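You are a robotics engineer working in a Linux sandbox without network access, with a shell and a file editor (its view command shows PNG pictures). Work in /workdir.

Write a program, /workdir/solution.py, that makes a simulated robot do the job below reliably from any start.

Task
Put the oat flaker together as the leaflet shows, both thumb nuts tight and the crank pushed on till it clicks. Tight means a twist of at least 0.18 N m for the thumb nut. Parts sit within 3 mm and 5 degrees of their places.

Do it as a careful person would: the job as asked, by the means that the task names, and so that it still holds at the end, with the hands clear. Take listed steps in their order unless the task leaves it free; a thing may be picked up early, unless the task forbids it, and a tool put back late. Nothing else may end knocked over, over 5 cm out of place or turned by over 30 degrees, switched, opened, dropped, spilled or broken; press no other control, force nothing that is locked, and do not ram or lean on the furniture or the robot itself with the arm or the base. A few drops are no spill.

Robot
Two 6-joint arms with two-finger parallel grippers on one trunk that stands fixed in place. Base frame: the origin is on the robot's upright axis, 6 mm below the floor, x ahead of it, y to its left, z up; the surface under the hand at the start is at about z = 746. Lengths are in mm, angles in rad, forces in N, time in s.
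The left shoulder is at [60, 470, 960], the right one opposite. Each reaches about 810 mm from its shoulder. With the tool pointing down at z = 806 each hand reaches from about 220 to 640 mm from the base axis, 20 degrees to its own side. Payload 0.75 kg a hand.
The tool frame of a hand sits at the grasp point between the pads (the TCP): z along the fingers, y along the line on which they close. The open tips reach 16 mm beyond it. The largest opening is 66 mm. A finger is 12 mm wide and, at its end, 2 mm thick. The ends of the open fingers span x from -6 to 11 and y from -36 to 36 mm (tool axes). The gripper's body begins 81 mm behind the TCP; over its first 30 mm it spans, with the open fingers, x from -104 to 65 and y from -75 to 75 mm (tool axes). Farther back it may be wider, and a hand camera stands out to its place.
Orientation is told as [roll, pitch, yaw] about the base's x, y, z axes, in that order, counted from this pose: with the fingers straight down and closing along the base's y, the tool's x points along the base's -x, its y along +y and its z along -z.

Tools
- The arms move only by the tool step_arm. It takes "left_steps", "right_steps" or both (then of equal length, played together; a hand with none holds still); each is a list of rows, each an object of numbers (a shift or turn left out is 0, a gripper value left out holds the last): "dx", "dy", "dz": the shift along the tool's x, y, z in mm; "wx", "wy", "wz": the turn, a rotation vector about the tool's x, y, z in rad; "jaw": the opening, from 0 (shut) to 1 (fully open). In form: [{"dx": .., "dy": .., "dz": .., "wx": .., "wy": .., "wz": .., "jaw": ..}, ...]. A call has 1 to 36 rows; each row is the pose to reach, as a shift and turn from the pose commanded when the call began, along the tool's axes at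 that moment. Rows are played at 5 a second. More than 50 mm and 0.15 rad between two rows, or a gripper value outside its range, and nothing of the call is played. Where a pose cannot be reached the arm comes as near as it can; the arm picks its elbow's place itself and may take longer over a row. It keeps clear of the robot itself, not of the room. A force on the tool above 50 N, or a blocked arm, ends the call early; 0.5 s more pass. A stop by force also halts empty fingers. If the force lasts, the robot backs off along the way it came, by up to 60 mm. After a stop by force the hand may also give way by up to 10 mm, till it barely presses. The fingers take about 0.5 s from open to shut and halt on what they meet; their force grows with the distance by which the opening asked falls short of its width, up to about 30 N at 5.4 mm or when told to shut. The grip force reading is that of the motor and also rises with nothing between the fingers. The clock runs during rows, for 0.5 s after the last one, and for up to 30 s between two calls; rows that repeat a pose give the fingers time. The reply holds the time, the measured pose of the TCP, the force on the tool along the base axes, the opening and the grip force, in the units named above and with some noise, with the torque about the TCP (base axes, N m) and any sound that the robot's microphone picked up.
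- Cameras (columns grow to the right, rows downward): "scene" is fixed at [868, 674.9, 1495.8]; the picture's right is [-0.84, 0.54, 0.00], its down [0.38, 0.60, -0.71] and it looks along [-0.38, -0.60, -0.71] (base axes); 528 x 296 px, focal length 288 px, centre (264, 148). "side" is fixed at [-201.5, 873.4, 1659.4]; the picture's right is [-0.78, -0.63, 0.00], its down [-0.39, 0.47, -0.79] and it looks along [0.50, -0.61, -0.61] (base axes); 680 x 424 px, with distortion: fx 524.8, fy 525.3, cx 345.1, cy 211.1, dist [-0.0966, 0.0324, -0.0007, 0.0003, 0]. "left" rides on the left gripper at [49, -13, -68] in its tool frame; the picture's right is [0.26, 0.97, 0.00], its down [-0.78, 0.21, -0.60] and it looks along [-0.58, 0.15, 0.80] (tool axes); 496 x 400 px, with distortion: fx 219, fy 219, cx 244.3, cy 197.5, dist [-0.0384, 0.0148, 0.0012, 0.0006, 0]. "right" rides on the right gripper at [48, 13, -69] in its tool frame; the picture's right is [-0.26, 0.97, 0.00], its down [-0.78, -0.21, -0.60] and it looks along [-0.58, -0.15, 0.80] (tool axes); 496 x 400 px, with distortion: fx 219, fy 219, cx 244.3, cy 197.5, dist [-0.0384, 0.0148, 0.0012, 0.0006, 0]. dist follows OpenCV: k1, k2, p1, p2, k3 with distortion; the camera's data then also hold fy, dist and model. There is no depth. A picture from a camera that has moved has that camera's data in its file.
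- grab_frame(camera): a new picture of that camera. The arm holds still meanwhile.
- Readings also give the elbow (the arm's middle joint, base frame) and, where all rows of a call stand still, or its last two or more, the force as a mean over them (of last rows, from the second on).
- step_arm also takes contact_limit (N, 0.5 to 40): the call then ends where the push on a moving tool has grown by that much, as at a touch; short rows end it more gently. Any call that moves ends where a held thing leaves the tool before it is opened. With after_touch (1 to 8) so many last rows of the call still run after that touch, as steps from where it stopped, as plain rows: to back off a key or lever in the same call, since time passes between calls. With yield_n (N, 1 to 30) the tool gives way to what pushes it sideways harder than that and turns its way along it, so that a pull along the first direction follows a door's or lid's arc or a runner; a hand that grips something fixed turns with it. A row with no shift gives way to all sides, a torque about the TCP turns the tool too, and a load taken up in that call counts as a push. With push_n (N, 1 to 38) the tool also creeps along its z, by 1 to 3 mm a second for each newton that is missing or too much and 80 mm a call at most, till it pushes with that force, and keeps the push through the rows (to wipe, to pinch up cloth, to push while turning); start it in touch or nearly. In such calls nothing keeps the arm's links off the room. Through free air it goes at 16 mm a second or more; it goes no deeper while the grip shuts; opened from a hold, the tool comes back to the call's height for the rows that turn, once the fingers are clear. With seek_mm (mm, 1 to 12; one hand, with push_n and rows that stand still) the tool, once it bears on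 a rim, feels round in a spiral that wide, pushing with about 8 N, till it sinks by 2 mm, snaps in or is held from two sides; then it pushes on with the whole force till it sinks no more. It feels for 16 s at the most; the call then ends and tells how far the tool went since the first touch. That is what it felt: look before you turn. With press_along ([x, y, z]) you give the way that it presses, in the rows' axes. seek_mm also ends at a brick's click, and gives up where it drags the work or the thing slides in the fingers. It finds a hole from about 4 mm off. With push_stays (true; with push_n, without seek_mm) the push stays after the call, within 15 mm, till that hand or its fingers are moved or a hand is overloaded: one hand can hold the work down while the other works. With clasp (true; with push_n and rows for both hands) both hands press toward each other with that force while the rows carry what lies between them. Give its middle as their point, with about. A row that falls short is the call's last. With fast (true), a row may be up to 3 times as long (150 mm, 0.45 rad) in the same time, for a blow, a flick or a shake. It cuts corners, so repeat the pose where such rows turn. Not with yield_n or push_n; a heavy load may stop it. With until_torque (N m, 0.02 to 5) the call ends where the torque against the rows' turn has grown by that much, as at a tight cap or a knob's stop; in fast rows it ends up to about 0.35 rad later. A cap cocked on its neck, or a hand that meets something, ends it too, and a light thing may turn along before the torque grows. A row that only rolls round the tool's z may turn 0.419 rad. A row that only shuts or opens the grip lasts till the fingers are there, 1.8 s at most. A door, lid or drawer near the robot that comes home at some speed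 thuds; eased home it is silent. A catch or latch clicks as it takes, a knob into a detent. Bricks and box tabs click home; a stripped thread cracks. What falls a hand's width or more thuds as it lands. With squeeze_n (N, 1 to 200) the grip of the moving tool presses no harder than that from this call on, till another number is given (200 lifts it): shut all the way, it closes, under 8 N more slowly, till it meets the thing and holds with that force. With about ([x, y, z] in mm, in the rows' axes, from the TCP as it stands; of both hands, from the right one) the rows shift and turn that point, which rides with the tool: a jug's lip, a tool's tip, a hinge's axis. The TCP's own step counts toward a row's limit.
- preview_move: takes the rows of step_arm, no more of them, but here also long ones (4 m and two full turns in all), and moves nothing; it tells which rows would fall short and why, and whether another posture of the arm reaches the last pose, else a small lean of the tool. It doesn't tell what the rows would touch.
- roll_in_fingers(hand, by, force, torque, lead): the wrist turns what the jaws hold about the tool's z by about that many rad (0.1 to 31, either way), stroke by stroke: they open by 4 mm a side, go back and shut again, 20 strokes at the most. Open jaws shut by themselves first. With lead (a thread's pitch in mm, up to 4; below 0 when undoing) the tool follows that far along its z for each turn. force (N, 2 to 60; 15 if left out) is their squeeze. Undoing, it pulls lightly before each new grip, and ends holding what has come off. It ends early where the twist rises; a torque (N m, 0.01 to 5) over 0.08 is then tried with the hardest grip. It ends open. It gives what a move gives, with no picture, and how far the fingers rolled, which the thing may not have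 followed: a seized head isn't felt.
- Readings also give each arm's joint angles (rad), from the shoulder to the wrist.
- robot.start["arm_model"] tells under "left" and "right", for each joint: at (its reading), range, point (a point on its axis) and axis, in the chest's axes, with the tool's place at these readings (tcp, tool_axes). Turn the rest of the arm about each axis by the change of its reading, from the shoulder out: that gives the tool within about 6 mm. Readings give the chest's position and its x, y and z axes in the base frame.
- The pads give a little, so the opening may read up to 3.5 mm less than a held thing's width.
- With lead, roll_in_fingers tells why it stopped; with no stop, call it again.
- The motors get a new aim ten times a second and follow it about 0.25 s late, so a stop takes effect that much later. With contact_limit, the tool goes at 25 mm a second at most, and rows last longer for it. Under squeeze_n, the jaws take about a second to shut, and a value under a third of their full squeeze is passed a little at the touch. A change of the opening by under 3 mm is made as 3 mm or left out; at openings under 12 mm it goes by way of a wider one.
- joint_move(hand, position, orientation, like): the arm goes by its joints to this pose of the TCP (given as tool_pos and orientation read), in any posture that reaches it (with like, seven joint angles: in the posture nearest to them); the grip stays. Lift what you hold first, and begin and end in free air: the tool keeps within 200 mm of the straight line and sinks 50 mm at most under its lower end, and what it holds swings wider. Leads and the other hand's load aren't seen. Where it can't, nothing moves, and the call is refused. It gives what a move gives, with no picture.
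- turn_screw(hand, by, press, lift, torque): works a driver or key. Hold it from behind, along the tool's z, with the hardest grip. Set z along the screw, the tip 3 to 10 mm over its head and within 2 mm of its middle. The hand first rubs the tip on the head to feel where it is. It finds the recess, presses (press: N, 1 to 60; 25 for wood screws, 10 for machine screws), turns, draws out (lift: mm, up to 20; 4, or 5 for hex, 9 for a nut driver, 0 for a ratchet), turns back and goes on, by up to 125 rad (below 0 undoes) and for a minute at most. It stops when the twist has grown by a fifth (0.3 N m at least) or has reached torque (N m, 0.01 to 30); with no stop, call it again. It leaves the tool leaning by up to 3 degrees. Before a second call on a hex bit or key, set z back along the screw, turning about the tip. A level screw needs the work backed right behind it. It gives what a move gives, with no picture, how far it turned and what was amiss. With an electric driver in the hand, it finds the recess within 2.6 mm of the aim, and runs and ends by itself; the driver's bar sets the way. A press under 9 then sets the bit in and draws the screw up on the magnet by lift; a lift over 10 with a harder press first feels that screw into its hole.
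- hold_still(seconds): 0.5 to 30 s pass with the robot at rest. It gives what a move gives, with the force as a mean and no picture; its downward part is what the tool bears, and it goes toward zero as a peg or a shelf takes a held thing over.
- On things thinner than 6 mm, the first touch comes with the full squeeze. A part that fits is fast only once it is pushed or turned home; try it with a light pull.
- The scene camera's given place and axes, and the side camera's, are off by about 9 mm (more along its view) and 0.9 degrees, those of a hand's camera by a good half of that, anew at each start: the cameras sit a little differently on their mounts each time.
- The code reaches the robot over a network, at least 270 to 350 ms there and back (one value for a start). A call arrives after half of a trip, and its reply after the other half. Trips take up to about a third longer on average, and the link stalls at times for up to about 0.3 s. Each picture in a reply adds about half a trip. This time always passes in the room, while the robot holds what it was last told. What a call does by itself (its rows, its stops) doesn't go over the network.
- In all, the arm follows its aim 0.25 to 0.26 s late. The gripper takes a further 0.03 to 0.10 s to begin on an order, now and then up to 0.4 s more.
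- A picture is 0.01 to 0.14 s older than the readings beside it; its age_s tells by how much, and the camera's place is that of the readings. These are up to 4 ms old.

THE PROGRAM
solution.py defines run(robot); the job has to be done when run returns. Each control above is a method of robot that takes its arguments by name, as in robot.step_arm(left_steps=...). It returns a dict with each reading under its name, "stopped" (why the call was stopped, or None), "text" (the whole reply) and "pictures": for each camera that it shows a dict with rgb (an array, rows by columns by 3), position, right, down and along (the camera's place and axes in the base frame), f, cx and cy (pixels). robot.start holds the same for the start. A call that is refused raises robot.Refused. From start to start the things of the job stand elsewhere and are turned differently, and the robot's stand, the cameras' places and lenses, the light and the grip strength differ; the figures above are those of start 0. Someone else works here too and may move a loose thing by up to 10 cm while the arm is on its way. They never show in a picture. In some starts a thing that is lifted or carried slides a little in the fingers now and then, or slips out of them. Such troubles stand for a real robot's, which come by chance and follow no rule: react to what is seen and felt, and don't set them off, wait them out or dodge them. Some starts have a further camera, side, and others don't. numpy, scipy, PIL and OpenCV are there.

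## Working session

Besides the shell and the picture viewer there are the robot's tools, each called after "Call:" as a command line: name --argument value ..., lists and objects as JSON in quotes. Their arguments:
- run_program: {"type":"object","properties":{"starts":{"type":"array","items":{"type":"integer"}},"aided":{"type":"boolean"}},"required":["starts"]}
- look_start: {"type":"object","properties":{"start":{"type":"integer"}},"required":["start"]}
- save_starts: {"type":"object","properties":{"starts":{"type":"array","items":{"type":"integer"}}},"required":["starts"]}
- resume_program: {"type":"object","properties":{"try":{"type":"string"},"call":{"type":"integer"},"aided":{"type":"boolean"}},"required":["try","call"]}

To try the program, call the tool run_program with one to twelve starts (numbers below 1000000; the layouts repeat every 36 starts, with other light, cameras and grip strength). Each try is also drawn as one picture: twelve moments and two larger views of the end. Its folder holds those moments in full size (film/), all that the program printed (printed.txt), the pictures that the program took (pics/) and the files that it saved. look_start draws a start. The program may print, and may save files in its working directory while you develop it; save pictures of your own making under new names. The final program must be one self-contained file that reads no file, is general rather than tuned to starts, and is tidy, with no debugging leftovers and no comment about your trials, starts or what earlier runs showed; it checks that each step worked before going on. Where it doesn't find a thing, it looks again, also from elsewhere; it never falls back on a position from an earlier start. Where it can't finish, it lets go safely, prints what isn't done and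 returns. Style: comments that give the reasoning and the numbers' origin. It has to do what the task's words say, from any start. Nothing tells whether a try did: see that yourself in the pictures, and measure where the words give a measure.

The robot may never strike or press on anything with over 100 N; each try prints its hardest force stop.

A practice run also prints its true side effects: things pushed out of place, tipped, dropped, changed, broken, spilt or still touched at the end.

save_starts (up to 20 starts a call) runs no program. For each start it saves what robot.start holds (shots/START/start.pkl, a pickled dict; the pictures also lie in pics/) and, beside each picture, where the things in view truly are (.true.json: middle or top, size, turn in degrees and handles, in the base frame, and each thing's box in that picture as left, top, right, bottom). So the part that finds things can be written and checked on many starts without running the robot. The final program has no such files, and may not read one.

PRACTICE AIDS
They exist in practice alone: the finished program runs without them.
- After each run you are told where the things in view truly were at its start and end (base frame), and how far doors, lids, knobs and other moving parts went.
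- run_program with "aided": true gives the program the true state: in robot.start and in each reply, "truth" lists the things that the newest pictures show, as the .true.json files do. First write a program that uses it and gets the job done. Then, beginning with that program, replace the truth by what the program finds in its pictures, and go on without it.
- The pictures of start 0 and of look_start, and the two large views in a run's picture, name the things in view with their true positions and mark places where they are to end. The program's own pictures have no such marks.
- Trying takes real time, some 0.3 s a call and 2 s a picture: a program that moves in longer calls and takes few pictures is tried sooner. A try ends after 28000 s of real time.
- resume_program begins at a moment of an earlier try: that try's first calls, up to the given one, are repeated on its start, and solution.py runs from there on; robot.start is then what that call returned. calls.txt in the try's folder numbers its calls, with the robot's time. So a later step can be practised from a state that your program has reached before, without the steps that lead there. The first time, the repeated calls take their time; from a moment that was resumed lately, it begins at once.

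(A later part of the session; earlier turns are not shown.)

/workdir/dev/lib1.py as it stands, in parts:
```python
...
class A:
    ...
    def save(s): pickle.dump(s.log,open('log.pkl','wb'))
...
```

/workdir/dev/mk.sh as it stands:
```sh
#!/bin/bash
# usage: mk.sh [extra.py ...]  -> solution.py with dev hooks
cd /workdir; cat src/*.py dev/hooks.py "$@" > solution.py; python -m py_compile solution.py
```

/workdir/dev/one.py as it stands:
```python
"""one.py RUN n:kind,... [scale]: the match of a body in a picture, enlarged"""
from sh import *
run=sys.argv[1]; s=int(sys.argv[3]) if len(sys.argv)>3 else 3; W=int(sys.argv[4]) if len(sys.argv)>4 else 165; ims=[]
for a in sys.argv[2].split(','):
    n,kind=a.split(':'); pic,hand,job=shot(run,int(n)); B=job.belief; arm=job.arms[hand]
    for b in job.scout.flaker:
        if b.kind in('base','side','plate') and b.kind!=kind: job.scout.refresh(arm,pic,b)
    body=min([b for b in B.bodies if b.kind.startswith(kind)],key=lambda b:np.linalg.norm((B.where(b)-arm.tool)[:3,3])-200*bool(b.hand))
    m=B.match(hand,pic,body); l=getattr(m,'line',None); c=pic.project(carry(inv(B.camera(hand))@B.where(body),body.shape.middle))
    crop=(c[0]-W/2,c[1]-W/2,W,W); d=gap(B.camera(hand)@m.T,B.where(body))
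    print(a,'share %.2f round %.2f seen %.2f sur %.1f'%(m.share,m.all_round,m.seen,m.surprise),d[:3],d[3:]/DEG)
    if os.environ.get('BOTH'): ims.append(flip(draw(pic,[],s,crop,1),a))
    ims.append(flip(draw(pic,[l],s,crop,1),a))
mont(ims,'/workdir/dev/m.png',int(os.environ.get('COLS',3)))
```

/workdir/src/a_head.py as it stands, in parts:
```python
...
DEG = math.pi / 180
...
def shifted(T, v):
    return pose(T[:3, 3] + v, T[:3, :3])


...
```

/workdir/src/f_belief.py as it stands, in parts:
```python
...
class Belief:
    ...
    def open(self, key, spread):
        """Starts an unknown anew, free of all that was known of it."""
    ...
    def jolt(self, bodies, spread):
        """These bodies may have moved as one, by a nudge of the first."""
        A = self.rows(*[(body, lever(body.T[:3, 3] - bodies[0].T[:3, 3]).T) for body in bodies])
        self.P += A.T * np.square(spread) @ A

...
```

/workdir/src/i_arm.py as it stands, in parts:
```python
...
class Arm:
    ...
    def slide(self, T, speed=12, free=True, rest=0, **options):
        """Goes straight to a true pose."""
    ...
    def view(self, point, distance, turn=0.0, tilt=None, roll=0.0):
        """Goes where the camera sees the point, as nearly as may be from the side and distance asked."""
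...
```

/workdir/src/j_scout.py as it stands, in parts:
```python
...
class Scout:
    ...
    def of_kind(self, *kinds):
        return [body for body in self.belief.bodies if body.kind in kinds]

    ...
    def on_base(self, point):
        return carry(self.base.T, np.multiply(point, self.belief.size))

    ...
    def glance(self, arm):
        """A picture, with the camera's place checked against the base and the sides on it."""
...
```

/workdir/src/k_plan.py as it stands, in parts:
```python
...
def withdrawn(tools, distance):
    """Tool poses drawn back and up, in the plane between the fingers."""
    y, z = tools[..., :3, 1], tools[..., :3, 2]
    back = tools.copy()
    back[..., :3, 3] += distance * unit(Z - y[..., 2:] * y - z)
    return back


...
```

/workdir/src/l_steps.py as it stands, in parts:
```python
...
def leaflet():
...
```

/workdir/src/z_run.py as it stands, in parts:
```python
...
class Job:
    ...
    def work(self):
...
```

```bash
cd /workdir; grep "TAKE\|STROKE\|TWIST\|TEXT\|ENTRY\|SEAT\|VERIFY\|TROUBLE\|FORGET\|Error" runs/018_start7/log.txt | cut -c1-200
```

```text
 321    0.0 TAKE nut left cost 0.1 tilt 11 w 24.4 spot None
 338  838.2 ENTRY left nut 0 depth -0.7 of 10.0
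 345  847.6 ENTRY left nut 1 depth -1.2 of 10.0
 348  853.2 ENTRY left nut 2 depth 7.6 of 10.0
 349  857.0 SEAT left nut height 5.4
 359  886.1 STROKE [0.04] friction 0.10 height 5.21
 361  899.1 STROKE [0.04] friction 0.14 height 4.76
 363  912.1 STROKE [0.08] friction 0.12 height 4.32
 365  925.0 STROKE [0.04] friction 0.12 height 3.87
 367  938.0 STROKE [-0.05] friction 0.07 height 3.43
 371  953.0 STROKE [0.09] friction 0.10 height 3.34
 373  966.0 STROKE [0.03] friction 0.07 height 2.90
 375  979.1 STROKE [-0.01] friction 0.11 height 2.45
 377  992.0 STROKE [0.1] friction 0.07 height 2.01
 379 1005.2 STROKE [0.03] friction 0.10 height 1.56
 383 1020.3 STROKE [-0.04] friction 0.11 height 1.26
 385 1033.3 STROKE [0.06] friction 0.09 height 0.82
 387 1046.4 STROKE [-0.] friction 0.14 height 0.37
 389 1059.5 STROKE [0.24] friction 0.10 height 0.00
 396 1081.2 STROKE [0.4  0.27 0.26 0.25 0.22 0.27] friction 0.04 height 0.00
 398 1088.2 TWIST 0.27 left 7.50 17
 399 1088.2 VERIFY left nut True [-1.03 -0.69 -1.28] [-1.42  1.99  1.87]
 399 1088.2 TAKE nut left cost 0.7 tilt 28 w 24.4 spot None
 416 1127.0 ENTRY right nut 0 depth -0.2 of 10.0
 423 1136.3 ENTRY right nut 1 depth 0.7 of 10.0
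 427 1143.3 ENTRY right nut 2 depth 0.8 of 10.0
 431 1150.4 ENTRY right nut 3 depth -1.1 of 10.0
 438 1161.0 ENTRY right nut 4 depth 0.1 of 10.0
 441 1166.8 ENTRY right nut 5 depth -1.5 of 10.0
 445 1174.0 ENTRY right nut 6 depth 6.7 of 10.0
 446 1177.8 SEAT right nut height 6.5
 458 1213.5 STROKE [0.01] friction 0.17 height 5.43
 460 1226.5 STROKE [0.] friction 0.10 height 5.04
 462 1239.2 STROKE [0.02] friction 0.14 height 4.65
 464 1251.8 STROKE [-0.01] friction 0.11 height 4.26
 466 1264.8 STROKE [-0.12] friction 0.14 height 3.87
 470 1279.6 STROKE [0.1] friction 0.11 height 3.86
 472 1292.4 STROKE [-0.11] friction 0.15 height 3.47
 474 1305.0 STROKE [0.15] friction 0.12 height 3.08
 481 1325.5 STROKE [-0.18 -0.04 -0.12 -0.19 -0.1  -0.06] friction 0.13 height 2.69
 483 1338.1 STROKE [-0.04] friction 0.09 height 2.30
 485 1350.8 STROKE [-0.02] friction 0.09 height 1.91
 489 1365.5 STROKE [-0.03] friction 0.12 height 1.95
 491 1378.2 STROKE [0.04] friction 0.17 height 1.56
 493 1391.3 STROKE [0.07] friction 0.10 height 1.17
 495 1403.9 STROKE [-0.05] friction 0.15 height 0.78
 497 1416.6 STROKE [0.36] friction 0.14 height 0.39
 501 1426.4 TEXT step_arm stopped in row 6 (right hand): the held thing left the tool; the commanded pose is now the measured one
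 501 1426.4 TROUBLE the right arm stopped: stopped in row 6 (right hand): the held thing left the tool; the commanded pose is now the measured one
    LOG('TWIST', spanner.run(), spanner.arm.hand, spanner.tilt / DEG, len(spanner.axes))
```

```bash
cd /workdir && awk '$1>=404 && $1<=446' runs/018_start7/log.txt | grep -v "match side\|match base\|grip" | cut -c1-170; echo; awk '$1>=447' runs/018_start7/log.txt | grep "match plate\|TRUTH\|STROKE" | cut -c1-150 | head -40;  awk '$1>=495' runs/018_start7/log.txt | grep "move"; head -12 runs/018_start7/calls.txt | tail -2
```

```text
 404 1101.0   move left v6 to [294.2 383.2 766.3] err [ 0.2 -1.3 -0.3] [-0.3 -0.1 -0.1] w 31.4 F [1.2, -2.4, 2.3]
 406 1105.4   move left v7 to [294.2 383.8 811. ] err [-0.4 -0.4 -0.3] [-0.   0.  -0.2] w 24.4 F [-1.3, -0.4, -6.5]
 407 1105.4 PIC 14 left
 407 1105.4   TRUTH thumb nut [477.0, 72.0, 896.0] yaw 59.00 tilt 0 [888.0, 905.0]
 407 1105.4   TRUTH thumb nut [288.0, 388.0, 796.0] yaw 179.00 tilt 0 [787.0, 805.0]
 407 1105.4   match nut* share 0.68 len 257 seen 0.92 sur 0.4 [ 0.04 -0.22  0.35] [ 0.36  0.27 -0.08]
 407 1105.4   load [ 8.56 -0.04 20.7 ] doubt [0.35 0.25 0.52 1.17 0.51 1.95]
 408 1112.7   move left v28 to [488.7 -36.1 945.8] err [-0.4 -0.4  9. ] [-0.6 -0.1  0.1] w 24.4 F [9.1, -10.7, 3.0]
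 409 1116.4   move right v42 to [ 442.  -147.5 1025.2] err [ 0.4 -0.5  0.3] [-0.2 -0.  -0.3] w 66.0 F [-6.4, -5.9, -1.4]
 410 1118.5   move left v6 to [488.4 -34.8 925.3] err [-0.7  1.  -5.5] [0.3 0.5 0.3] w 24.4 F [2.4, -1.3, 3.1]
 411 1120.0   move left v6 to [488.5 -36.2 927.6] err [-0.6 -0.5 -3.2] [ 0.2  0.3 -0.4] w 24.4 F [5.4, -5.8, -4.2]
 412 1121.5   move left v6 to [488.7 -35.2 928.8] err [-0.4  0.6 -2. ] [ 0.2  0.1 -0.1] w 24.4 F [14.7, -18.4, -0.5]
 413 1121.5 PIC 15 left
 413 1121.5   TRUTH thumb nut [477.0, 72.0, 896.0] yaw 59.00 tilt 0 [888.0, 905.0]
 413 1121.5   TRUTH thumb nut [484.0, -37.0, 914.0] yaw 48.00 tilt 2 [905.0, 923.0]
 413 1121.5   match nut* share 0.58 len 260 seen 0.93 sur 0.5 [ 0.03 -0.03 -0.17] [ 0.58  0.39 -0.04]
 414 1121.5 PIC 16 right
 414 1121.5   TRUTH thumb nut [477.0, 72.0, 896.0] yaw 59.00 tilt 0 [888.0, 905.0]
 414 1121.5   TRUTH thumb nut [484.0, -37.0, 914.0] yaw 48.00 tilt 2 [905.0, 923.0]
 414 1121.5   match plate share 0.67 len 250 seen 0.53 sur 1.4 [ 0.05 -0.36 -0.28] [ 0.09  0.03 -0.06]
 414 1121.5   match nut* share 0.54 len 27 seen 0.24 sur 0.3 [ 0.16 -0.1  -0.03] [-0.09 -0.07  0.  ]
 414 1121.5   load [ 8.59 -0.03 20.88] doubt [0.35 0.21 0.51 1.2  0.58 1.99]
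 415 1124.0   move left v6 to [488.8 -35.4 927.6] err [-0.1 -0.1 -0.3] [ 0.3  0.2 -0.1] w 24.4 F [14.4, -18.0, -0.5]
 416 1127.0   move left v2 to [488.5 -35.5 925. ] err [-0.4 -0.2 10.2] [-0.4 -0.1 -0. ] w 24.4 F [10.5, -12.5, 5.5]
 416 1127.0 ENTRY right nut 0 depth -0.2 of 10.0
 417 1128.4   move left v6 to [488.6 -35.5 930. ] err [-0.4 -0.3 -0.9] [ 0.  -0.  -0.2] w 24.4 F [-11.9, 16.0, -2.8]
 418 1128.4 PIC 17 left
 418 1128.4   TRUTH thumb nut [477.0, 72.0, 896.0] yaw 59.00 tilt 0 [888.0, 905.0]
 418 1128.4   TRUTH thumb nut [484.0, -38.0, 914.0] yaw 48.00 tilt 3 [905.0, 924.0]
 418 1128.4   match nut* share 0.61 len 257 seen 0.91 sur 0.3 [-0.2   0.2   0.11] [-0.    0.13  0.02]
 419 1128.4 PIC 18 right
 419 1128.4   TRUTH thumb nut [477.0, 72.0, 896.0] yaw 59.00 tilt 0 [888.0, 905.0]
 419 1128.4   TRUTH thumb nut [484.0, -38.0, 914.0] yaw 48.00 tilt 3 [905.0, 924.0]
 419 1128.4   match plate share 0.68 len 252 seen 0.54 sur 1.0 [ 0.05 -0.25 -0.03] [ 0.07  0.   -0.07]
 419 1128.4   match nut* share 0.59 len 27 seen 0.24 sur 0.4 [ 0.2  -0.12 -0.1 ] [-0.05 -0.07 -0.  ]
 419 1128.4   load [ 8.77 -0.01 20.65] doubt [0.35 0.2  0.51 1.24 0.57 2.03]
 420 1131.0   move left v6 to [489.4 -34.8 925. ] err [ 0.2  0.6 -2.7] [ 0.3 -0.  -0.2] w 24.4 F [-1.3, 1.4, 1.6]
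 421 1132.4   move left v6 to [490.3 -35.8 931. ] err [ 1.  -0.4  3.3] [-0.3 -0.2  0.1] w 24.4 F [14.8, -17.0, -0.4]
 422 1134.0   move left v6 to [488.6 -34.7 930.5] err [-0.6  0.7  2.8] [-0.2  0.2  0.2] w 24.4 F [-3.0, 3.8, -0.4]
 423 1136.3   move left v4 to [489.3 -35.9 924. ] err [ 0.2 -0.4  9.3] [-0.2 -0.5 -0.1] w 24.4 F [2.3, -2.4, 11.0]
 423 1136.3 ENTRY right nut 1 depth 0.7 of 10.0
 424 1137.8   move left v6 to [488.  -35.6 921.9] err [-1.2 -1.1 -5.8] [ 0.   0.1 -0.1] w 24.4 F [-6.4, 8.1, -3.6]
 425 1139.6   move left v6 to [488.4 -35.3 929.5] err [-0.8 -0.8  1.8] [0.2 0.1 0. ] w 24.4 F [0.0, -0.4, -5.6]
 426 1140.8   move left v6 to [488.4 -35.2 930.9] err [-0.8 -0.7  3.2] [-0.3 -0.5 -0.1] w 24.4 F [13.8, -19.6, 0.1]
 427 1143.3   move left v4 to [489.3 -36.1 923.8] err [ 0.2 -1.5  9.1] [-0.8 -0.4 -0.1] w 24.4 F [0.9, -3.2, 10.6]
 427 1143.3 ENTRY right nut 2 depth 0.8 of 10.0
 428 1144.8   move left v6 to [489.5 -34.7 928.6] err [0.2 1.6 0.9] [ 0.  -0.   0.2] w 24.4 F [-13.9, 15.4, -2.3]
 429 1146.1   move left v6 to [489.6 -35.2 927.4] err [ 0.3  1.1 -0.3] [ 0.3  0.1 -0.1] w 24.4 F [-11.6, 14.5, -1.9]
 430 1147.4   move left v6 to [489.1 -36.9 926.9] err [-0.2 -0.6 -0.8] [-0.2 -0.   0.1] w 24.4 F [13.9, -16.2, 0.2]
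 431 1150.4   move left v2 to [491.5 -39.8 925.7] err [ 2.3 -3.5 11. ] [-1.2 -0.9  0.1] w 24.4 F [5.3, -7.6, 9.6]
 431 1150.4 ENTRY right nut 3 depth -1.1 of 10.0
 432 1152.1   move left v6 to [489.  -35.2 929.8] err [-0.2  0.2 -0.9] [ 0.2  0.2 -0.1] w 24.4 F [1.6, -1.3, -6.2]
 433 1152.1 PIC 19 left
 433 1152.1   TRUTH thumb nut [477.0, 72.0, 896.0] yaw 59.00 tilt 0 [888.0, 905.0]
 433 1152.1   TRUTH thumb nut [484.0, -37.0, 915.0] yaw 48.00 tilt 2 [905.0, 924.0]
 433 1152.1   match nut* share 0.57 len 257 seen 0.92 sur 2.2 [-0.75  0.72  0.24] [2.33 2.76 0.03]
 434 1152.1 PIC 20 right
 434 1152.1   TRUTH thumb nut [477.0, 72.0, 896.0] yaw 59.00 tilt 0 [888.0, 905.0]
 434 1152.1   TRUTH thumb nut [484.0, -37.0, 915.0] yaw 48.00 tilt 2 [905.0, 924.0]
 434 1152.1   match plate share 0.67 len 247 seen 0.53 sur 0.7 [ 0.   -0.13  0.01] [ 0.05 -0.01 -0.09]
 434 1152.1   match nut* share 0.63 len 27 seen 0.24 sur 0.2 [ 0.09 -0.06 -0.07] [-0.03 -0.02  0.01]
 434 1152.1   load [ 9.53  0.01 19.95] doubt [0.36 0.2  0.52 1.33 0.52 2.01]
 435 1155.3   move left v6 to [489.9 -35.4 930.6] err [ 0.9 -0.2  3.3] [-0.1 -0.1  0.3] w 24.4 F [13.3, -17.3, -0.4]
 436 1156.9   move left v6 to [488.2 -36.3 928.8] err [-0.8 -1.1  1.5] [-0.2  0.2 -0.3] w 24.4 F [6.8, -8.0, -3.5]
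 437 1158.2   move left v6 to [488.9 -35.  927.4] err [-0.1  0.3  0.2] [ 0.1 -0.  -0.1] w 24.4 F [12.2, -14.7, -1.0]
 438 1161.0   move left v2 to [488.9 -35.9 924.1] err [-0.1 -0.6  9.9] [-0.2 -0.4  0.1] w 24.4 F [-0.9, 2.8, 12.0]
 438 1161.0 ENTRY right nut 4 depth 0.1 of 10.0
 439 1162.5   move left v6 to [490.5 -34.3 926.8] err [ 0.3  0.9 -0.5] [ 0.2 -0.1  0.1] w 24.4 F [-10.4, 14.3, -2.0]
 440 1163.9   move left v6 to [490.3 -34.6 926.5] err [ 0.1  0.5 -0.7] [ 0.  -0.   0.1] w 24.4 F [-5.6, 7.9, 0.0]
 441 1166.8   move left v2 to [492.4 -38.7 925.7] err [ 2.3 -3.5 11.4] [-1.2 -1.1 -0.4] w 24.4 F [5.8, -7.0, 10.8]
 441 1166.8 ENTRY right nut 5 depth -1.5 of 10.0
 442 1168.5   move left v6 to [487.3 -33.5 926.4] err [-0.5  1.7 -0.9] [0.3 0.1 0. ] w 24.4 F [6.4, -9.4, -2.6]
 443 1169.8   move left v6 to [487.3 -34.  927.2] err [-0.5  1.2 -0.1] [0.1 0.1 0.1] w 24.4 F [-11.3, 14.0, -2.5]
 444 1171.1   move left v6 to [488.4 -35.3 927.1] err [ 0.6 -0.1 -0.2] [0.  0.  0.1] w 24.4 F [-11.0, 13.7, -1.7]
 445 1174.0   move left v2 to [488.5 -35.2 917.5] err [0.8 0.1 3.3] [-0.  -0.2  0. ] w 24.4 F [2.2, -2.5, 7.0]
 445 1174.0 ENTRY right nut 6 depth 6.7 of 10.0
 446 1177.8   move right v42 to [ 339.9 -376.4 1069.7] err [-0.1 -0.4 -0.3] [-0.1  0.1 -0.3] w 66.0 F [7.0, 2.9, 3.0]
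 446 1177.8 SEAT right nut height 6.5

 451 1191.3   TRUTH thumb nut [477.0, 72.0, 896.0] yaw 59.00 tilt 0 [888.0, 905.0]
 451 1191.3   TRUTH thumb nut [484.0, -38.0, 902.0] yaw 41.00 tilt 0 [894.0, 911.0]
 451 1191.3   match plate share 0.61 len 707 seen 0.71 sur 1.9 [-0.94 -0.41 -0.53] [ 0.   -0.03 -0.67]
 454 1197.7   TRUTH thumb nut [477.0, 72.0, 896.0] yaw 59.00 tilt 0 [888.0, 905.0]
 454 1197.7   TRUTH thumb nut [484.0, -38.0, 902.0] yaw 41.00 tilt 0 [894.0, 911.0]
 454 1197.7   match plate share 0.57 len 465 seen 0.60 sur 1.8 [ 0.33 -0.27  0.35] [ 0.06  0.15 -0.15]
 458 1213.5 STROKE [0.01] friction 0.17 height 5.43
 460 1226.5 STROKE [0.] friction 0.10 height 5.04
 462 1239.2 STROKE [0.02] friction 0.14 height 4.65
 464 1251.8 STROKE [-0.01] friction 0.11 height 4.26
 466 1264.8 STROKE [-0.12] friction 0.14 height 3.87
 467 1264.8   TRUTH thumb nut [477.0, 72.0, 896.0] yaw 60.00 tilt 0 [888.0, 905.0]
 467 1264.8   TRUTH thumb nut [484.0, -38.0, 900.0] yaw 58.00 tilt 0 [892.0, 909.0]
 467 1264.8   match plate share 0.61 len 462 seen 0.59 sur 2.6 [ 0.45 -0.66  0.57] [-0.08  0.13 -0.2 ]
 470 1279.6 STROKE [0.1] friction 0.11 height 3.86
 472 1292.4 STROKE [-0.11] friction 0.15 height 3.47
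 474 1305.0 STROKE [0.15] friction 0.12 height 3.08
 481 1325.5 STROKE [-0.18 -0.04 -0.12 -0.19 -0.1  -0.06] friction 0.13 height 2.69
 483 1338.1 STROKE [-0.04] friction 0.09 height 2.30
 485 1350.8 STROKE [-0.02] friction 0.09 height 1.91
 486 1350.8   TRUTH thumb nut [477.0, 71.0, 896.0] yaw 60.00 tilt 0 [888.0, 905.0]
 486 1350.8   TRUTH thumb nut [484.0, -38.0, 898.0] yaw -68.00 tilt 0 [889.0, 907.0]
 486 1350.8   match plate share 0.64 len 472 seen 0.60 sur 2.1 [ 0.39 -0.52  0.47] [ 0.01  0.14 -0.06]
 489 1365.5 STROKE [-0.03] friction 0.12 height 1.95
 491 1378.2 STROKE [0.04] friction 0.17 height 1.56
 493 1391.3 STROKE [0.07] friction 0.10 height 1.17
 495 1403.9 STROKE [-0.05] friction 0.15 height 0.78
 497 1416.6 STROKE [0.36] friction 0.14 height 0.39
 495 1403.9   move right v20 to [493.6 -40.  914. ] err [ 0.3 -1.   0.9] [0.1 0.2 0. ] w 36.0 F [-16.9, -11.7, -2.1]
 496 1410.1   move right v20 to [494.9 -40.1 913. ] err [ 5.3 -4.8  0.5] [-0.3 -0.1 -0.4] w 23.8 F [-10.1, -16.8, -0.4]
 497 1416.6   move right v20 to [491.9 -38.8 912.7] err [-1.4  0.1  0. ] [-0.1  0.2 -0. ] w 36.8 F [-16.4, -12.2, -1.9]
 498 1419.3   move right v20 to [492.4 -38.5 912. ] err [-0.   0.7 -0.7] [-0.1 -0.2  0.7] w 23.8 F [16.6, 11.9, -1.8]
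 499 1421.8   move right v20 to [491.  -36.3 912.2] err [ 0.   2.7 -0.4] [ 0.1 -0.7  0.5] w 23.2 F [16.1, 13.2, -4.2]
 500 1424.0   move right v20 to [493.6 -37.8 912.2] err [ 3.4  0.6 -0.5] [ 0.4 -0.3 -0.1] w 21.0 F [16.4, 15.3, -4.1]
11 22.0 s step_arm
12 22.4 s grab_frame
```

View /workdir/runs/018_start7/film.png

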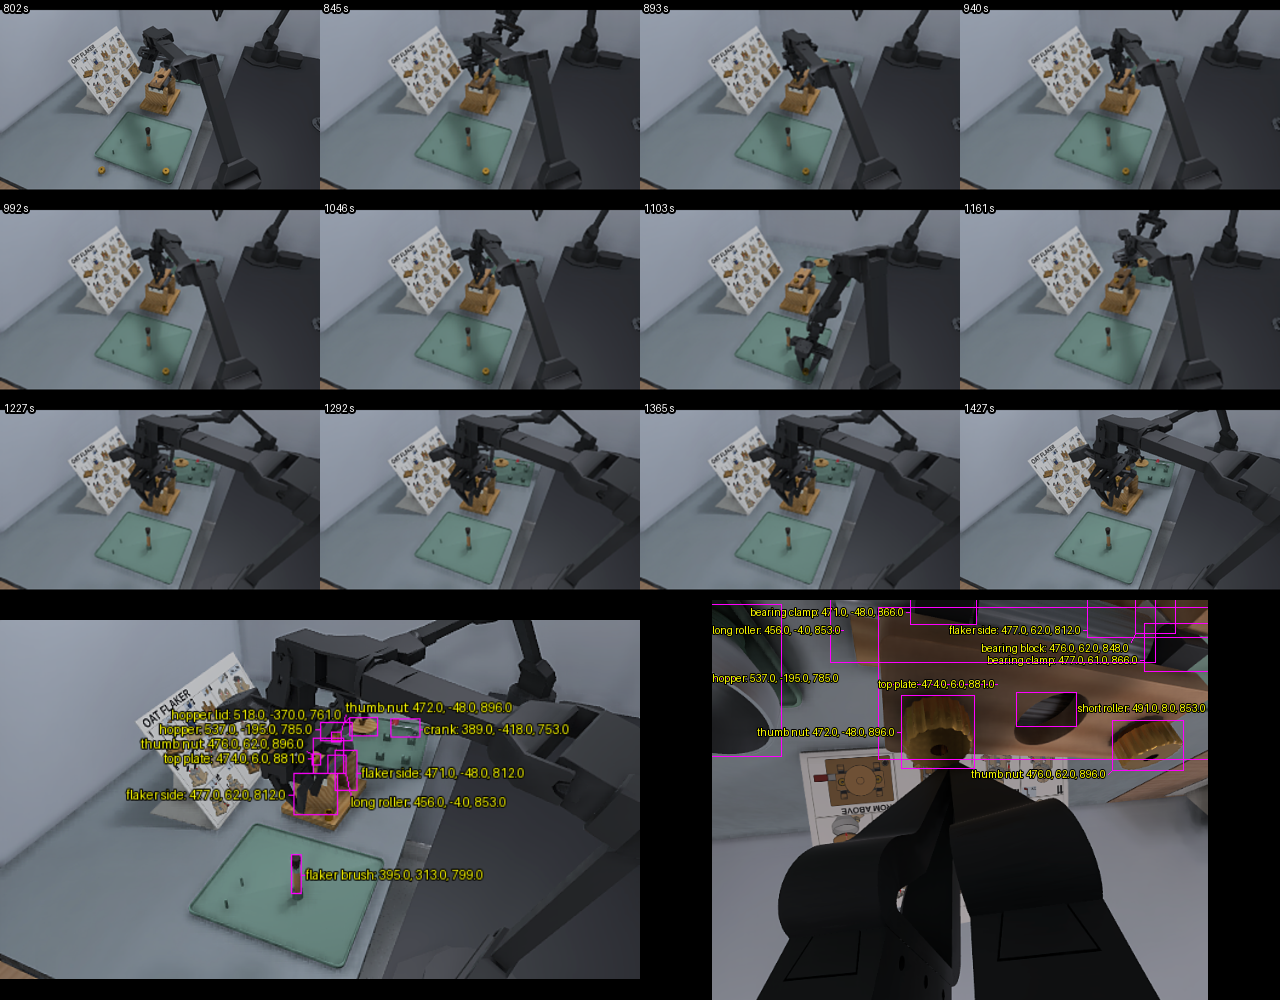

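```bash
cd /workdir
cat > dev/x2.py <<'E'
RESUME='/workdir/runs/018_start7/cp/0501.pkl'
def resumed(job):
    arm=job.arms['right']; scout,B=job.scout,job.belief
    for b in scout.of_kind('nut'): b.fitted=True
    arm.slide(shifted(arm.tool,30*Z),6); arm.slide(withdrawn(arm.tool,40),8); arm.opening=66
    B.jolt(scout.flaker,(10,10,.1,.001,.001,.1))
    for turn in (0,.5):
        arm.view(scout.on_base((0,0,60)),260,turn,25*DEG); scout.glance(arm)
    job.steps=leaflet()[12:14]; job.work()
E
dev/mk.sh dev/x2.py && echo built
```

```text
built
```

Call:
resume_program --try "018_start7" --call 501 --aided true

```text
start 7: the program ran to its end; ended at 1432 s after 2 calls; force stops 0; side effects: fl nut1 is still touched; picture: runs/019_start7/film.png
truly, at the start (base frame, mm): flaker side middle [509.0, 395.0, 799.0], turned -87.0 degrees; bearing block middle [525.0, 268.0, 752.0], turned -87.0 degrees; bearing clamp middle [417.0, 263.0, 750.0], turned -87.0 degrees; flaker side middle [512.0, 336.0, 799.0], turned -87.0 degrees; bearing block middle [528.0, 204.0, 752.0], turned -87.0 degrees; bearing clamp middle [411.0, 190.0, 750.0], turned -121.0 degrees; flake cup middle [410.0, 372.0, 768.0], turned 16.0 degrees; top plate middle [313.0, 238.0, 749.0], turned -87.0 degrees; flaker brush middle [395.0, 313.0, 799.0], turned -87.0 degrees; short roller middle [342.0, -286.0, 764.0], turned -173.0 degrees; long roller middle [416.0, -288.0, 764.0], turned -173.0 degrees; hopper middle [538.0, -195.0, 785.0], turned 76.0 degrees; hopper lid middle [518.0, -370.0, 761.0], turned -178.0 degrees; thumb nut middle [503.0, 477.0, 746.0], turned -177.0 degrees; thumb nut middle [288.0, 387.0, 751.0], turned 179.0 degrees; crank middle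 [389.0, -418.0, 753.0], turned 7.0 degrees
truly, at the end (base frame, mm): flaker side middle [471.0, 63.0, 812.0], turned 85.0 degrees; bearing block middle [471.0, 63.0, 849.0], turned -96.0 degrees; bearing clamp middle [460.0, -46.0, 870.0], turned 85.0 degrees; flaker side middle [461.0, -47.0, 815.0], turned -95.0 degrees; bearing block middle [460.0, -47.0, 852.0], turned 84.0 degrees; bearing clamp middle [471.0, 63.0, 867.0], turned -95.0 degrees; flake cup middle [465.0, 7.0, 783.0], turned 57.0 degrees; top plate middle [466.0, 9.0, 883.0], turned 85.0 degrees; flaker brush middle [395.0, 313.0, 799.0], turned -87.0 degrees; short roller middle [483.0, 7.0, 855.0], turned -12.0 degrees; long roller middle [447.0, -2.0, 855.0], turned -8.0 degrees; hopper middle [537.0, -195.0, 785.0], turned 76.0 degrees; hopper lid middle [518.0, -370.0, 761.0], turned -178.0 degrees; thumb nut middle [471.0, 64.0, 897.0], turned 51.0 degrees; thumb nut middle [461.0, -45.0, 900.0], turned -18.0 degrees; crank middle [389.0, -418.0, 753.0], turned 7.0 degrees
on.py", line 2233, in _slide2
    try: return _slide(arm,T,*a,**k)
                ~~~~~~^^^^^^^^^^^^^^
  File "solution.py", line 1290, in slide
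    self.follow(path[1:], speed, free, rest, **options)
    ~~~~~~~~~~~^^^^^^^^^^^^^^^^^^^^^^^^^^^^^^^^^^^^^^^^
  File "solution.py", line 2171, in g
    r=f(*a,**k)
  File "solution.py", line 1269, in follow
    reply = self.send([self.aim] * wait + aims + aims[-1:] * rest, **options)
  File "solution.py", line 1253, in send
    raise Stopped(f"the {self.hand} arm stopped: {reply['stopped'] or 'out of reach'}")
<run_path>.Stopped: the right arm stopped: stopped in row 8 (right hand): the arm was blocked; the commanded pose is now the measured one
```

```bash
cd /workdir; grep -v "move\|BODY\|PIC\|match side" runs/019_start7/log.txt | cut -c1-170
```

```text
 503 1431.9 TEXT step_arm stopped in row 8 (right hand): the arm was blocked; the commanded pose is now the measured one
 503 1431.9 Traceback (most recent call last):
  File "solution.py", line 2208, in run
    cp=_pk.load(open(RESUME,'rb')); _S['n']=cp['n']; _S['job']=job=_loads(cp['job']); _S['last']=robot.start; resumed(job)
                                                                                                              ~~~~~~~^^^^^
  File "solution.py", line 2240, in resumed
    arm.slide(shifted(arm.tool,30*Z),6); arm.slide(withdrawn(arm.tool,40),8); arm.opening=66
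                                         ~~~~~~~~~^^^^^^^^^^^^^^^^^^^^^^^^^^
  File "solution.py", line 2233, in _slide2
    try: return _slide(arm,T,*a,**k)
                ~~~~~~^^^^^^^^^^^^^^
  File "solution.py", line 1290, in slide
    self.follow(path[1:], speed, free, rest, **options)
    ~~~~~~~~~~~^^^^^^^^^^^^^^^^^^^^^^^^^^^^^^^^^^^^^^^^
  File "solution.py", line 2171, in g
    r=f(*a,**k)
  File "solution.py", line 1269, in follow
    reply = self.send([self.aim] * wait + aims + aims[-1:] * rest, **options)
  File "solution.py", line 1253, in send
    raise Stopped(f"the {self.hand} arm stopped: {reply['stopped'] or 'out of reach'}")
<run_path>.Stopped: the right arm stopped: stopped in row 8 (right hand): the arm was blocked; the commanded pose is now the measured one

 503 1431.9 size 0.98
 503 1431.9 left zero [ 16.59  -6.45   1.68 -39.61 -28.    39.85] give [ 0.    0.24 -0.91 -0.12  1.03  0.  ] seat [ -0.68  -2.07  -1.06 -10.87   6.23  -2.53] learnt [-2. 
 503 1431.9 right zero [  3.01  -8.08   0.27  -6.74 -39.47  28.95] give [ 0.    0.26  0.38  2.76 -2.04  0.  ] seat [  5.21   0.34  -3.89  -6.5  -12.25   4.19] learnt [-2.
 503 1431.9 CHECKPOINT end cpu 1
```

```bash
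cd /workdir && grep "move" runs/019_start7/log.txt | cut -c1-170; python -c "
from PIL import Image
im=Image.open('runs/019_start7/film.png'); im.crop((0,590,1280,1000)).save('dev/m.png')"
```

```text
 502 1429.2   move right v6 to [480.5 -36.7 919.3] err [-16.1   2.9 -28.5] [-2.6  2.8  0.2] w 24.4 F [-5.5, -5.4, -24.1]
```

View /workdir/dev/m.png

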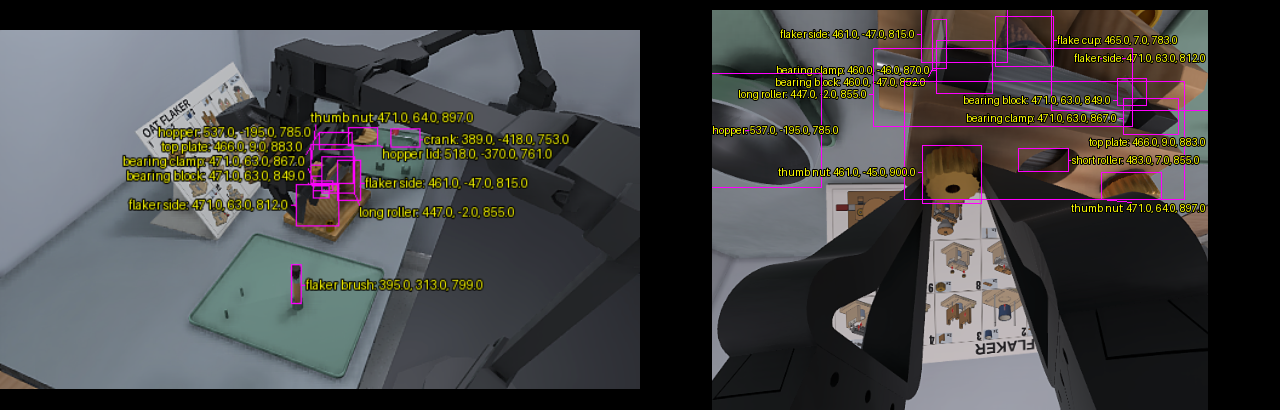

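```bash
cd /workdir && sed -i 's/    arm.slide(shifted(arm.tool,30\*Z),6);/    arm.grip(50); arm.slide(shifted(arm.tool,30*Z),6);/' dev/x2.py && dev/mk.sh dev/x2.py && echo built
```

```text
built
```

Call:
resume_program --try "018_start7" --call 501 --aided true

```text
start 7: the program ran to its end; ended at 1562 s after 66 calls; force stops 0; side effects: none; picture: runs/020_start7/film.png
truly, at the start (base frame, mm): flaker side middle [509.0, 395.0, 799.0], turned -87.0 degrees; bearing block middle [525.0, 268.0, 752.0], turned -87.0 degrees; bearing clamp middle [417.0, 263.0, 750.0], turned -87.0 degrees; flaker side middle [512.0, 336.0, 799.0], turned -87.0 degrees; bearing block middle [528.0, 204.0, 752.0], turned -87.0 degrees; bearing clamp middle [411.0, 190.0, 750.0], turned -121.0 degrees; flake cup middle [410.0, 372.0, 768.0], turned 16.0 degrees; top plate middle [313.0, 238.0, 749.0], turned -87.0 degrees; flaker brush middle [395.0, 313.0, 799.0], turned -87.0 degrees; short roller middle [342.0, -286.0, 764.0], turned -173.0 degrees; long roller middle [416.0, -288.0, 764.0], turned -173.0 degrees; hopper middle [538.0, -195.0, 785.0], turned 76.0 degrees; hopper lid middle [518.0, -370.0, 761.0], turned -178.0 degrees; thumb nut middle [503.0, 477.0, 746.0], turned -177.0 degrees; thumb nut middle [288.0, 387.0, 751.0], turned 179.0 degrees; crank middle [389.0, -418.0, 753.0], turned 7.0 degrees
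truly, at the end (base frame, mm): flaker side middle [477.0, 71.0, 812.0], turned 93.0 degrees; bearing block middle [477.0, 71.0, 848.0], turned -87.0 degrees; bearing clamp middle [483.0, -39.0, 866.0], turned 93.0 degrees; flaker side middle [483.0, -39.0, 812.0], turned -87.0 degrees; bearing block middle [483.0, -39.0, 848.0], turned 93.0 degrees; bearing clamp middle [477.0, 70.0, 866.0], turned -86.0 degrees; flake cup middle [479.0, 16.0, 781.0], turned 66.0 degrees; top plate middle [481.0, 15.0, 881.0], turned 93.0 degrees; flaker brush middle [395.0, 313.0, 799.0], turned -87.0 degrees; short roller middle [497.0, 17.0, 853.0], turned 3.0 degrees; long roller middle [463.0, 2.0, 853.0], turned 3.0 degrees; hopper middle [480.0, 16.0, 916.0], turned 137.0 degrees; hopper lid middle [481.0, 16.0, 970.0], turned -26.0 degrees; thumb nut middle [477.0, 71.0, 896.0], turned 60.0 degrees; thumb nut middle [484.0, -39.0, 896.0], turned -9.0 degrees; crank middle [389.0, -418.0, 753.0], turned 7.0 degrees
```

```bash
cd /workdir; grep -v "move\|BODY\|PIC\|match side" runs/020_start7/log.txt | cut -c1-150
```

```text
 502 1428.8   grip right 50.0 -> 50.2
 507 1437.2   match plate share 0.71 len 507 seen 0.71 sur 2.4 [-0.35  0.07 -0.55] [-0.06 -0.07  0.05]
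 509 1440.2   match plate share 0.66 len 530 seen 0.80 sur 1.4 [ 0.25 -0.22  0.13] [0.01 0.04 0.01]
 509 1440.2 CHECKPOINT attempt hopper cpu 0
 509 1440.2 TAKE hopper right cost 0.4 tilt 29 w 2.6 spot None
 511 1446.0   TRUTH hopper [537.0, -195.0, 785.0] yaw 76.00 tilt 0 [742.0, 827.0]
 511 1446.0   match hopper share 0.89 len 947 seen 0.78 sur 1.6 [1.53 1.57 2.66] [ 0.37 -1.37  0.01]
 513 1449.5   TRUTH hopper [537.0, -195.0, 785.0] yaw 76.00 tilt 0 [742.0, 827.0]
 513 1449.5   match hopper share 0.84 len 1145 seen 0.73 sur 0.6 [0.09 0.13 0.07] [0.1  0.11 0.02]
 515 1454.2   grip right 0.0 -> 3.4
 517 1456.9   TRUTH hopper [537.0, -195.0, 830.0] yaw 74.00 tilt 1 [787.0, 873.0]
 517 1456.9   match hopper* share 0.82 len 1298 seen 0.70 sur 1.4 [ 1.13  1.02 -0.75] [ 0.49 -0.23 -0.11]
 517 1456.9   load [-35.58  44.19  75.85] doubt [0.38 0.35 0.43 1.1  0.29 1.89]
 523 1476.5   TRUTH hopper [480.0, 16.0, 932.0] yaw 137.00 tilt 1 [888.0, 976.0]
 523 1476.5   match hopper* share 0.82 len 1285 seen 0.69 sur 1.6 [-0.6   0.2  -0.48] [ 0.17  0.43 -0.07]
 524 1476.5   TRUTH hopper [480.0, 16.0, 932.0] yaw 137.00 tilt 1 [888.0, 976.0]
 524 1476.5   match plate share 0.63 len 422 seen 0.63 sur 1.5 [-0.03  0.4  -0.29] [-0.04  0.05  0.05]
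 524 1476.5   match hopper* share 0.67 len 607 seen 0.81 sur 3.4 [-2.17  2.8  -0.63] [0.32 0.38 0.28]
 524 1476.5   load [-35.48  43.36  76.29] doubt [0.32 0.23 0.39 1.12 0.16 1.94]
 528 1484.6 ENTRY hopper 0 depth -0.0 of 10.0
 530 1486.3   TRUTH hopper [482.0, 14.0, 933.0] yaw 137.00 tilt 1 [890.0, 975.0]
 530 1486.3   match hopper* share 0.83 len 1303 seen 0.70 sur 1.0 [ 0.2  -0.12  0.63] [-0.07 -0.25  0.01]
 531 1486.3   TRUTH hopper [482.0, 14.0, 932.0] yaw 137.00 tilt 1 [890.0, 975.0]
 531 1486.3   match plate share 0.66 len 422 seen 0.63 sur 1.0 [-0.15  0.33  0.1 ] [-0.05 -0.02 -0.01]
 531 1486.3   match hopper* share 0.64 len 597 seen 0.81 sur 0.9 [ 0.32 -0.08 -0.12] [-0.16 -0.1  -0.02]
 531 1486.3   load [-35.37  43.64  75.8 ] doubt [0.31 0.21 0.38 1.15 0.16 2.  ]
 535 1494.5 ENTRY hopper 1 depth 8.6 of 10.0
 537 1500.5 SEAT hopper height 2.5
 538 1503.2   grip right 19.4 -> 19.4
 540 1506.5   TRUTH hopper [481.0, 16.0, 916.0] yaw 137.00 tilt 0 [873.0, 958.0]
 540 1506.5   match hopper share 0.80 len 837 seen 0.71 sur 1.0 [ 0.04 -0.91  1.14] [ 0.18 -0.59 -0.02]
 540 1506.5 VERIFY hopper True [-1.35  2.46  3.69] [ 0.93 -0.04 -0.03]
 540 1506.5 CHECKPOINT attempt lid cpu 2
 540 1506.5 TAKE lid right cost 0.6 tilt 38 w 23.4 spot None
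 542 1511.4   TRUTH hopper lid [518.0, -370.0, 761.0] yaw -178.00 tilt 0 [742.0, 780.0]
 542 1511.4   match crank share 0.53 len 360 seen 0.97 sur 2.7 [-1.14  1.43  2.49] [ 0.1   0.58 -0.76]
 542 1511.4   match lid share 0.66 len 617 seen 0.79 sur 1.4 [-1.74  1.05  2.54] [ 0.46 -0.03 -0.1 ]
 544 1514.7   TRUTH hopper lid [518.0, -370.0, 761.0] yaw -178.00 tilt 0 [742.0, 780.0]
 544 1514.7   match crank share 0.44 len 242 seen 0.62 sur 1.8 [-0.13 -0.21  0.71] [ 0.07  0.19 -0.25]
 544 1514.7   match lid share 0.64 len 807 seen 1.00 sur 0.8 [-0.13 -0.08 -0.05] [-0.15 -0.06  0.01]
 546 1519.3   grip right 0.0 -> 22.4
 548 1522.0   TRUTH hopper lid [518.0, -370.0, 806.0] yaw -177.00 tilt 0 [787.0, 824.0]
 548 1522.0   match lid* share 0.55 len 815 seen 0.88 sur 0.7 [-0.06 -0.48 -0.49] [ 0.36 -0.07 -0.93]
 548 1522.0   load [20.75  0.07 34.54] doubt [0.24 0.16 0.37 1.25 0.17 1.61]
 552 1535.7   TRUTH hopper lid [480.0, 15.0, 979.0] yaw -26.00 tilt 4 [956.0, 1002.0]
 552 1535.7   match lid* share 0.45 len 827 seen 0.88 sur 4.5 [-1.04  0.05 -1.25] [2.01 0.6  0.04]
 553 1535.7   TRUTH hopper lid [480.0, 15.0, 979.0] yaw -26.00 tilt 4 [956.0, 1002.0]
 553 1535.7   match plate share 0.67 len 295 seen 0.50 sur 1.9 [-0.44  0.47 -0.06] [-0.07 -0.02  0.28]
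 553 1535.7   match lid* share 0.64 len 277 seen 0.77 sur 1.7 [ 0.38 -0.68 -1.05] [ 0.12  0.24 -0.18]
 553 1535.7   load [21.95  0.72 35.27] doubt [0.23 0.15 0.35 1.25 0.18 1.68]
 557 1544.2 ENTRY lid 0 depth 3.0 of 9.8
 559 1546.1   TRUTH hopper lid [481.0, 16.0, 978.0] yaw -26.00 tilt 2 [957.0, 999.0]
 559 1546.1   match lid* share 0.45 len 835 seen 0.90 sur 2.1 [-0.41  0.26 -0.5 ] [-0.3   0.78 -0.2 ]
 560 1546.1   TRUTH hopper lid [481.0, 16.0, 978.0] yaw -26.00 tilt 2 [957.0, 999.0]
 560 1546.1   match plate share 0.69 len 295 seen 0.50 sur 0.6 [-0.18  0.45  0.14] [-0.04 -0.    0.14]
 560 1546.1   match lid* share 0.72 len 277 seen 0.76 sur 1.2 [-0.04 -0.71 -0.07] [ 0.    0.16 -0.07]
 560 1546.1   load [22.34  1.13 35.56] doubt [0.22 0.15 0.34 1.31 0.18 1.72]
 563 1553.1 ENTRY lid 1 depth 6.3 of 9.8
 564 1556.6 SEAT lid height 2.1
 565 1558.3   grip right 38.2 -> 38.2
 567 1561.7   TRUTH hopper lid [481.0, 16.0, 970.0] yaw -26.00 tilt 0 [951.0, 988.0]
 567 1561.7   match lid share 0.61 len 567 seen 0.74 sur 2.7 [-1.2   2.89 -1.64] [-0.28  0.53  0.15]
 567 1561.7 VERIFY lid True [-0.51 -0.14  0.17] [-0.23  0.33  0.09]
 567 1561.7 size 0.97
 567 1561.7 left zero [ 16.56  -7.19   1.97 -39.48 -28.11  40.15] give [ 0.    0.33 -0.95  0.19  0.58  0.  ] seat [ -0.65  -2.07  -1.05 -10.84   6.04 
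 567 1561.7 right zero [  3.13  -8.99   1.85  -6.45 -39.81  29.54] give [ 0.    0.46 -0.26  2.19  1.2   0.  ] seat [  5.3    0.36  -4.01  -6.38 -12.02
 567 1561.7 CHECKPOINT end cpu 3
```

```bash
cd /workdir/dev && grep "PIC" ../runs/020_start7/log.txt | tr '\n' ' '; python one.py 020_start7 2:hopper,5:hopper,6:hopper,9:hopper,14:lid,17:lid 2 240
```

```text
 507 1437.2 PIC 0 right  509 1440.2 PIC 1 right  511 1446.0 PIC 2 right  513 1449.5 PIC 3 right  517 1456.9 PIC 4 right  523 1476.5 PIC 5 right  524 1476.5 PIC 6 left  530 1486.3 PIC 7 right  531 1486.3 PIC 8 left  540 1506.5 PIC 9 right  542 1511.4 PIC 10 right  544 1514.7 PIC 11 right  548 1522.0 PIC 12 right  552 1535.7 PIC 13 right  553 1535.7 PIC 14 left  559 1546.1 PIC 15 right  560 1546.1 PIC 16 left  567 1561.7 PIC 17 right 2:hopper share 0.89 round 0.88 seen 0.78 sur 1.6 [1.65 1.32 2.73] [ 0.34 -1.36  0.02]
5:hopper share 0.82 round 0.82 seen 0.69 sur 1.6 [-0.6   0.2  -0.48] [ 0.17  0.43 -0.07]
6:hopper share 0.67 round 0.64 seen 0.81 sur 3.4 [-2.17  2.8  -0.63] [0.32 0.38 0.28]
9:hopper share 0.80 round 0.78 seen 0.71 sur 1.0 [ 0.04 -0.91  1.14] [ 0.18 -0.59 -0.02]
14:lid share 0.64 round 0.65 seen 0.77 sur 1.7 [ 0.38 -0.68 -1.05] [ 0.12  0.24 -0.18]
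17:lid share 0.61 round 0.60 seen 0.74 sur 2.7 [-1.2   2.89 -1.64] [-0.28  0.53  0.15]
```

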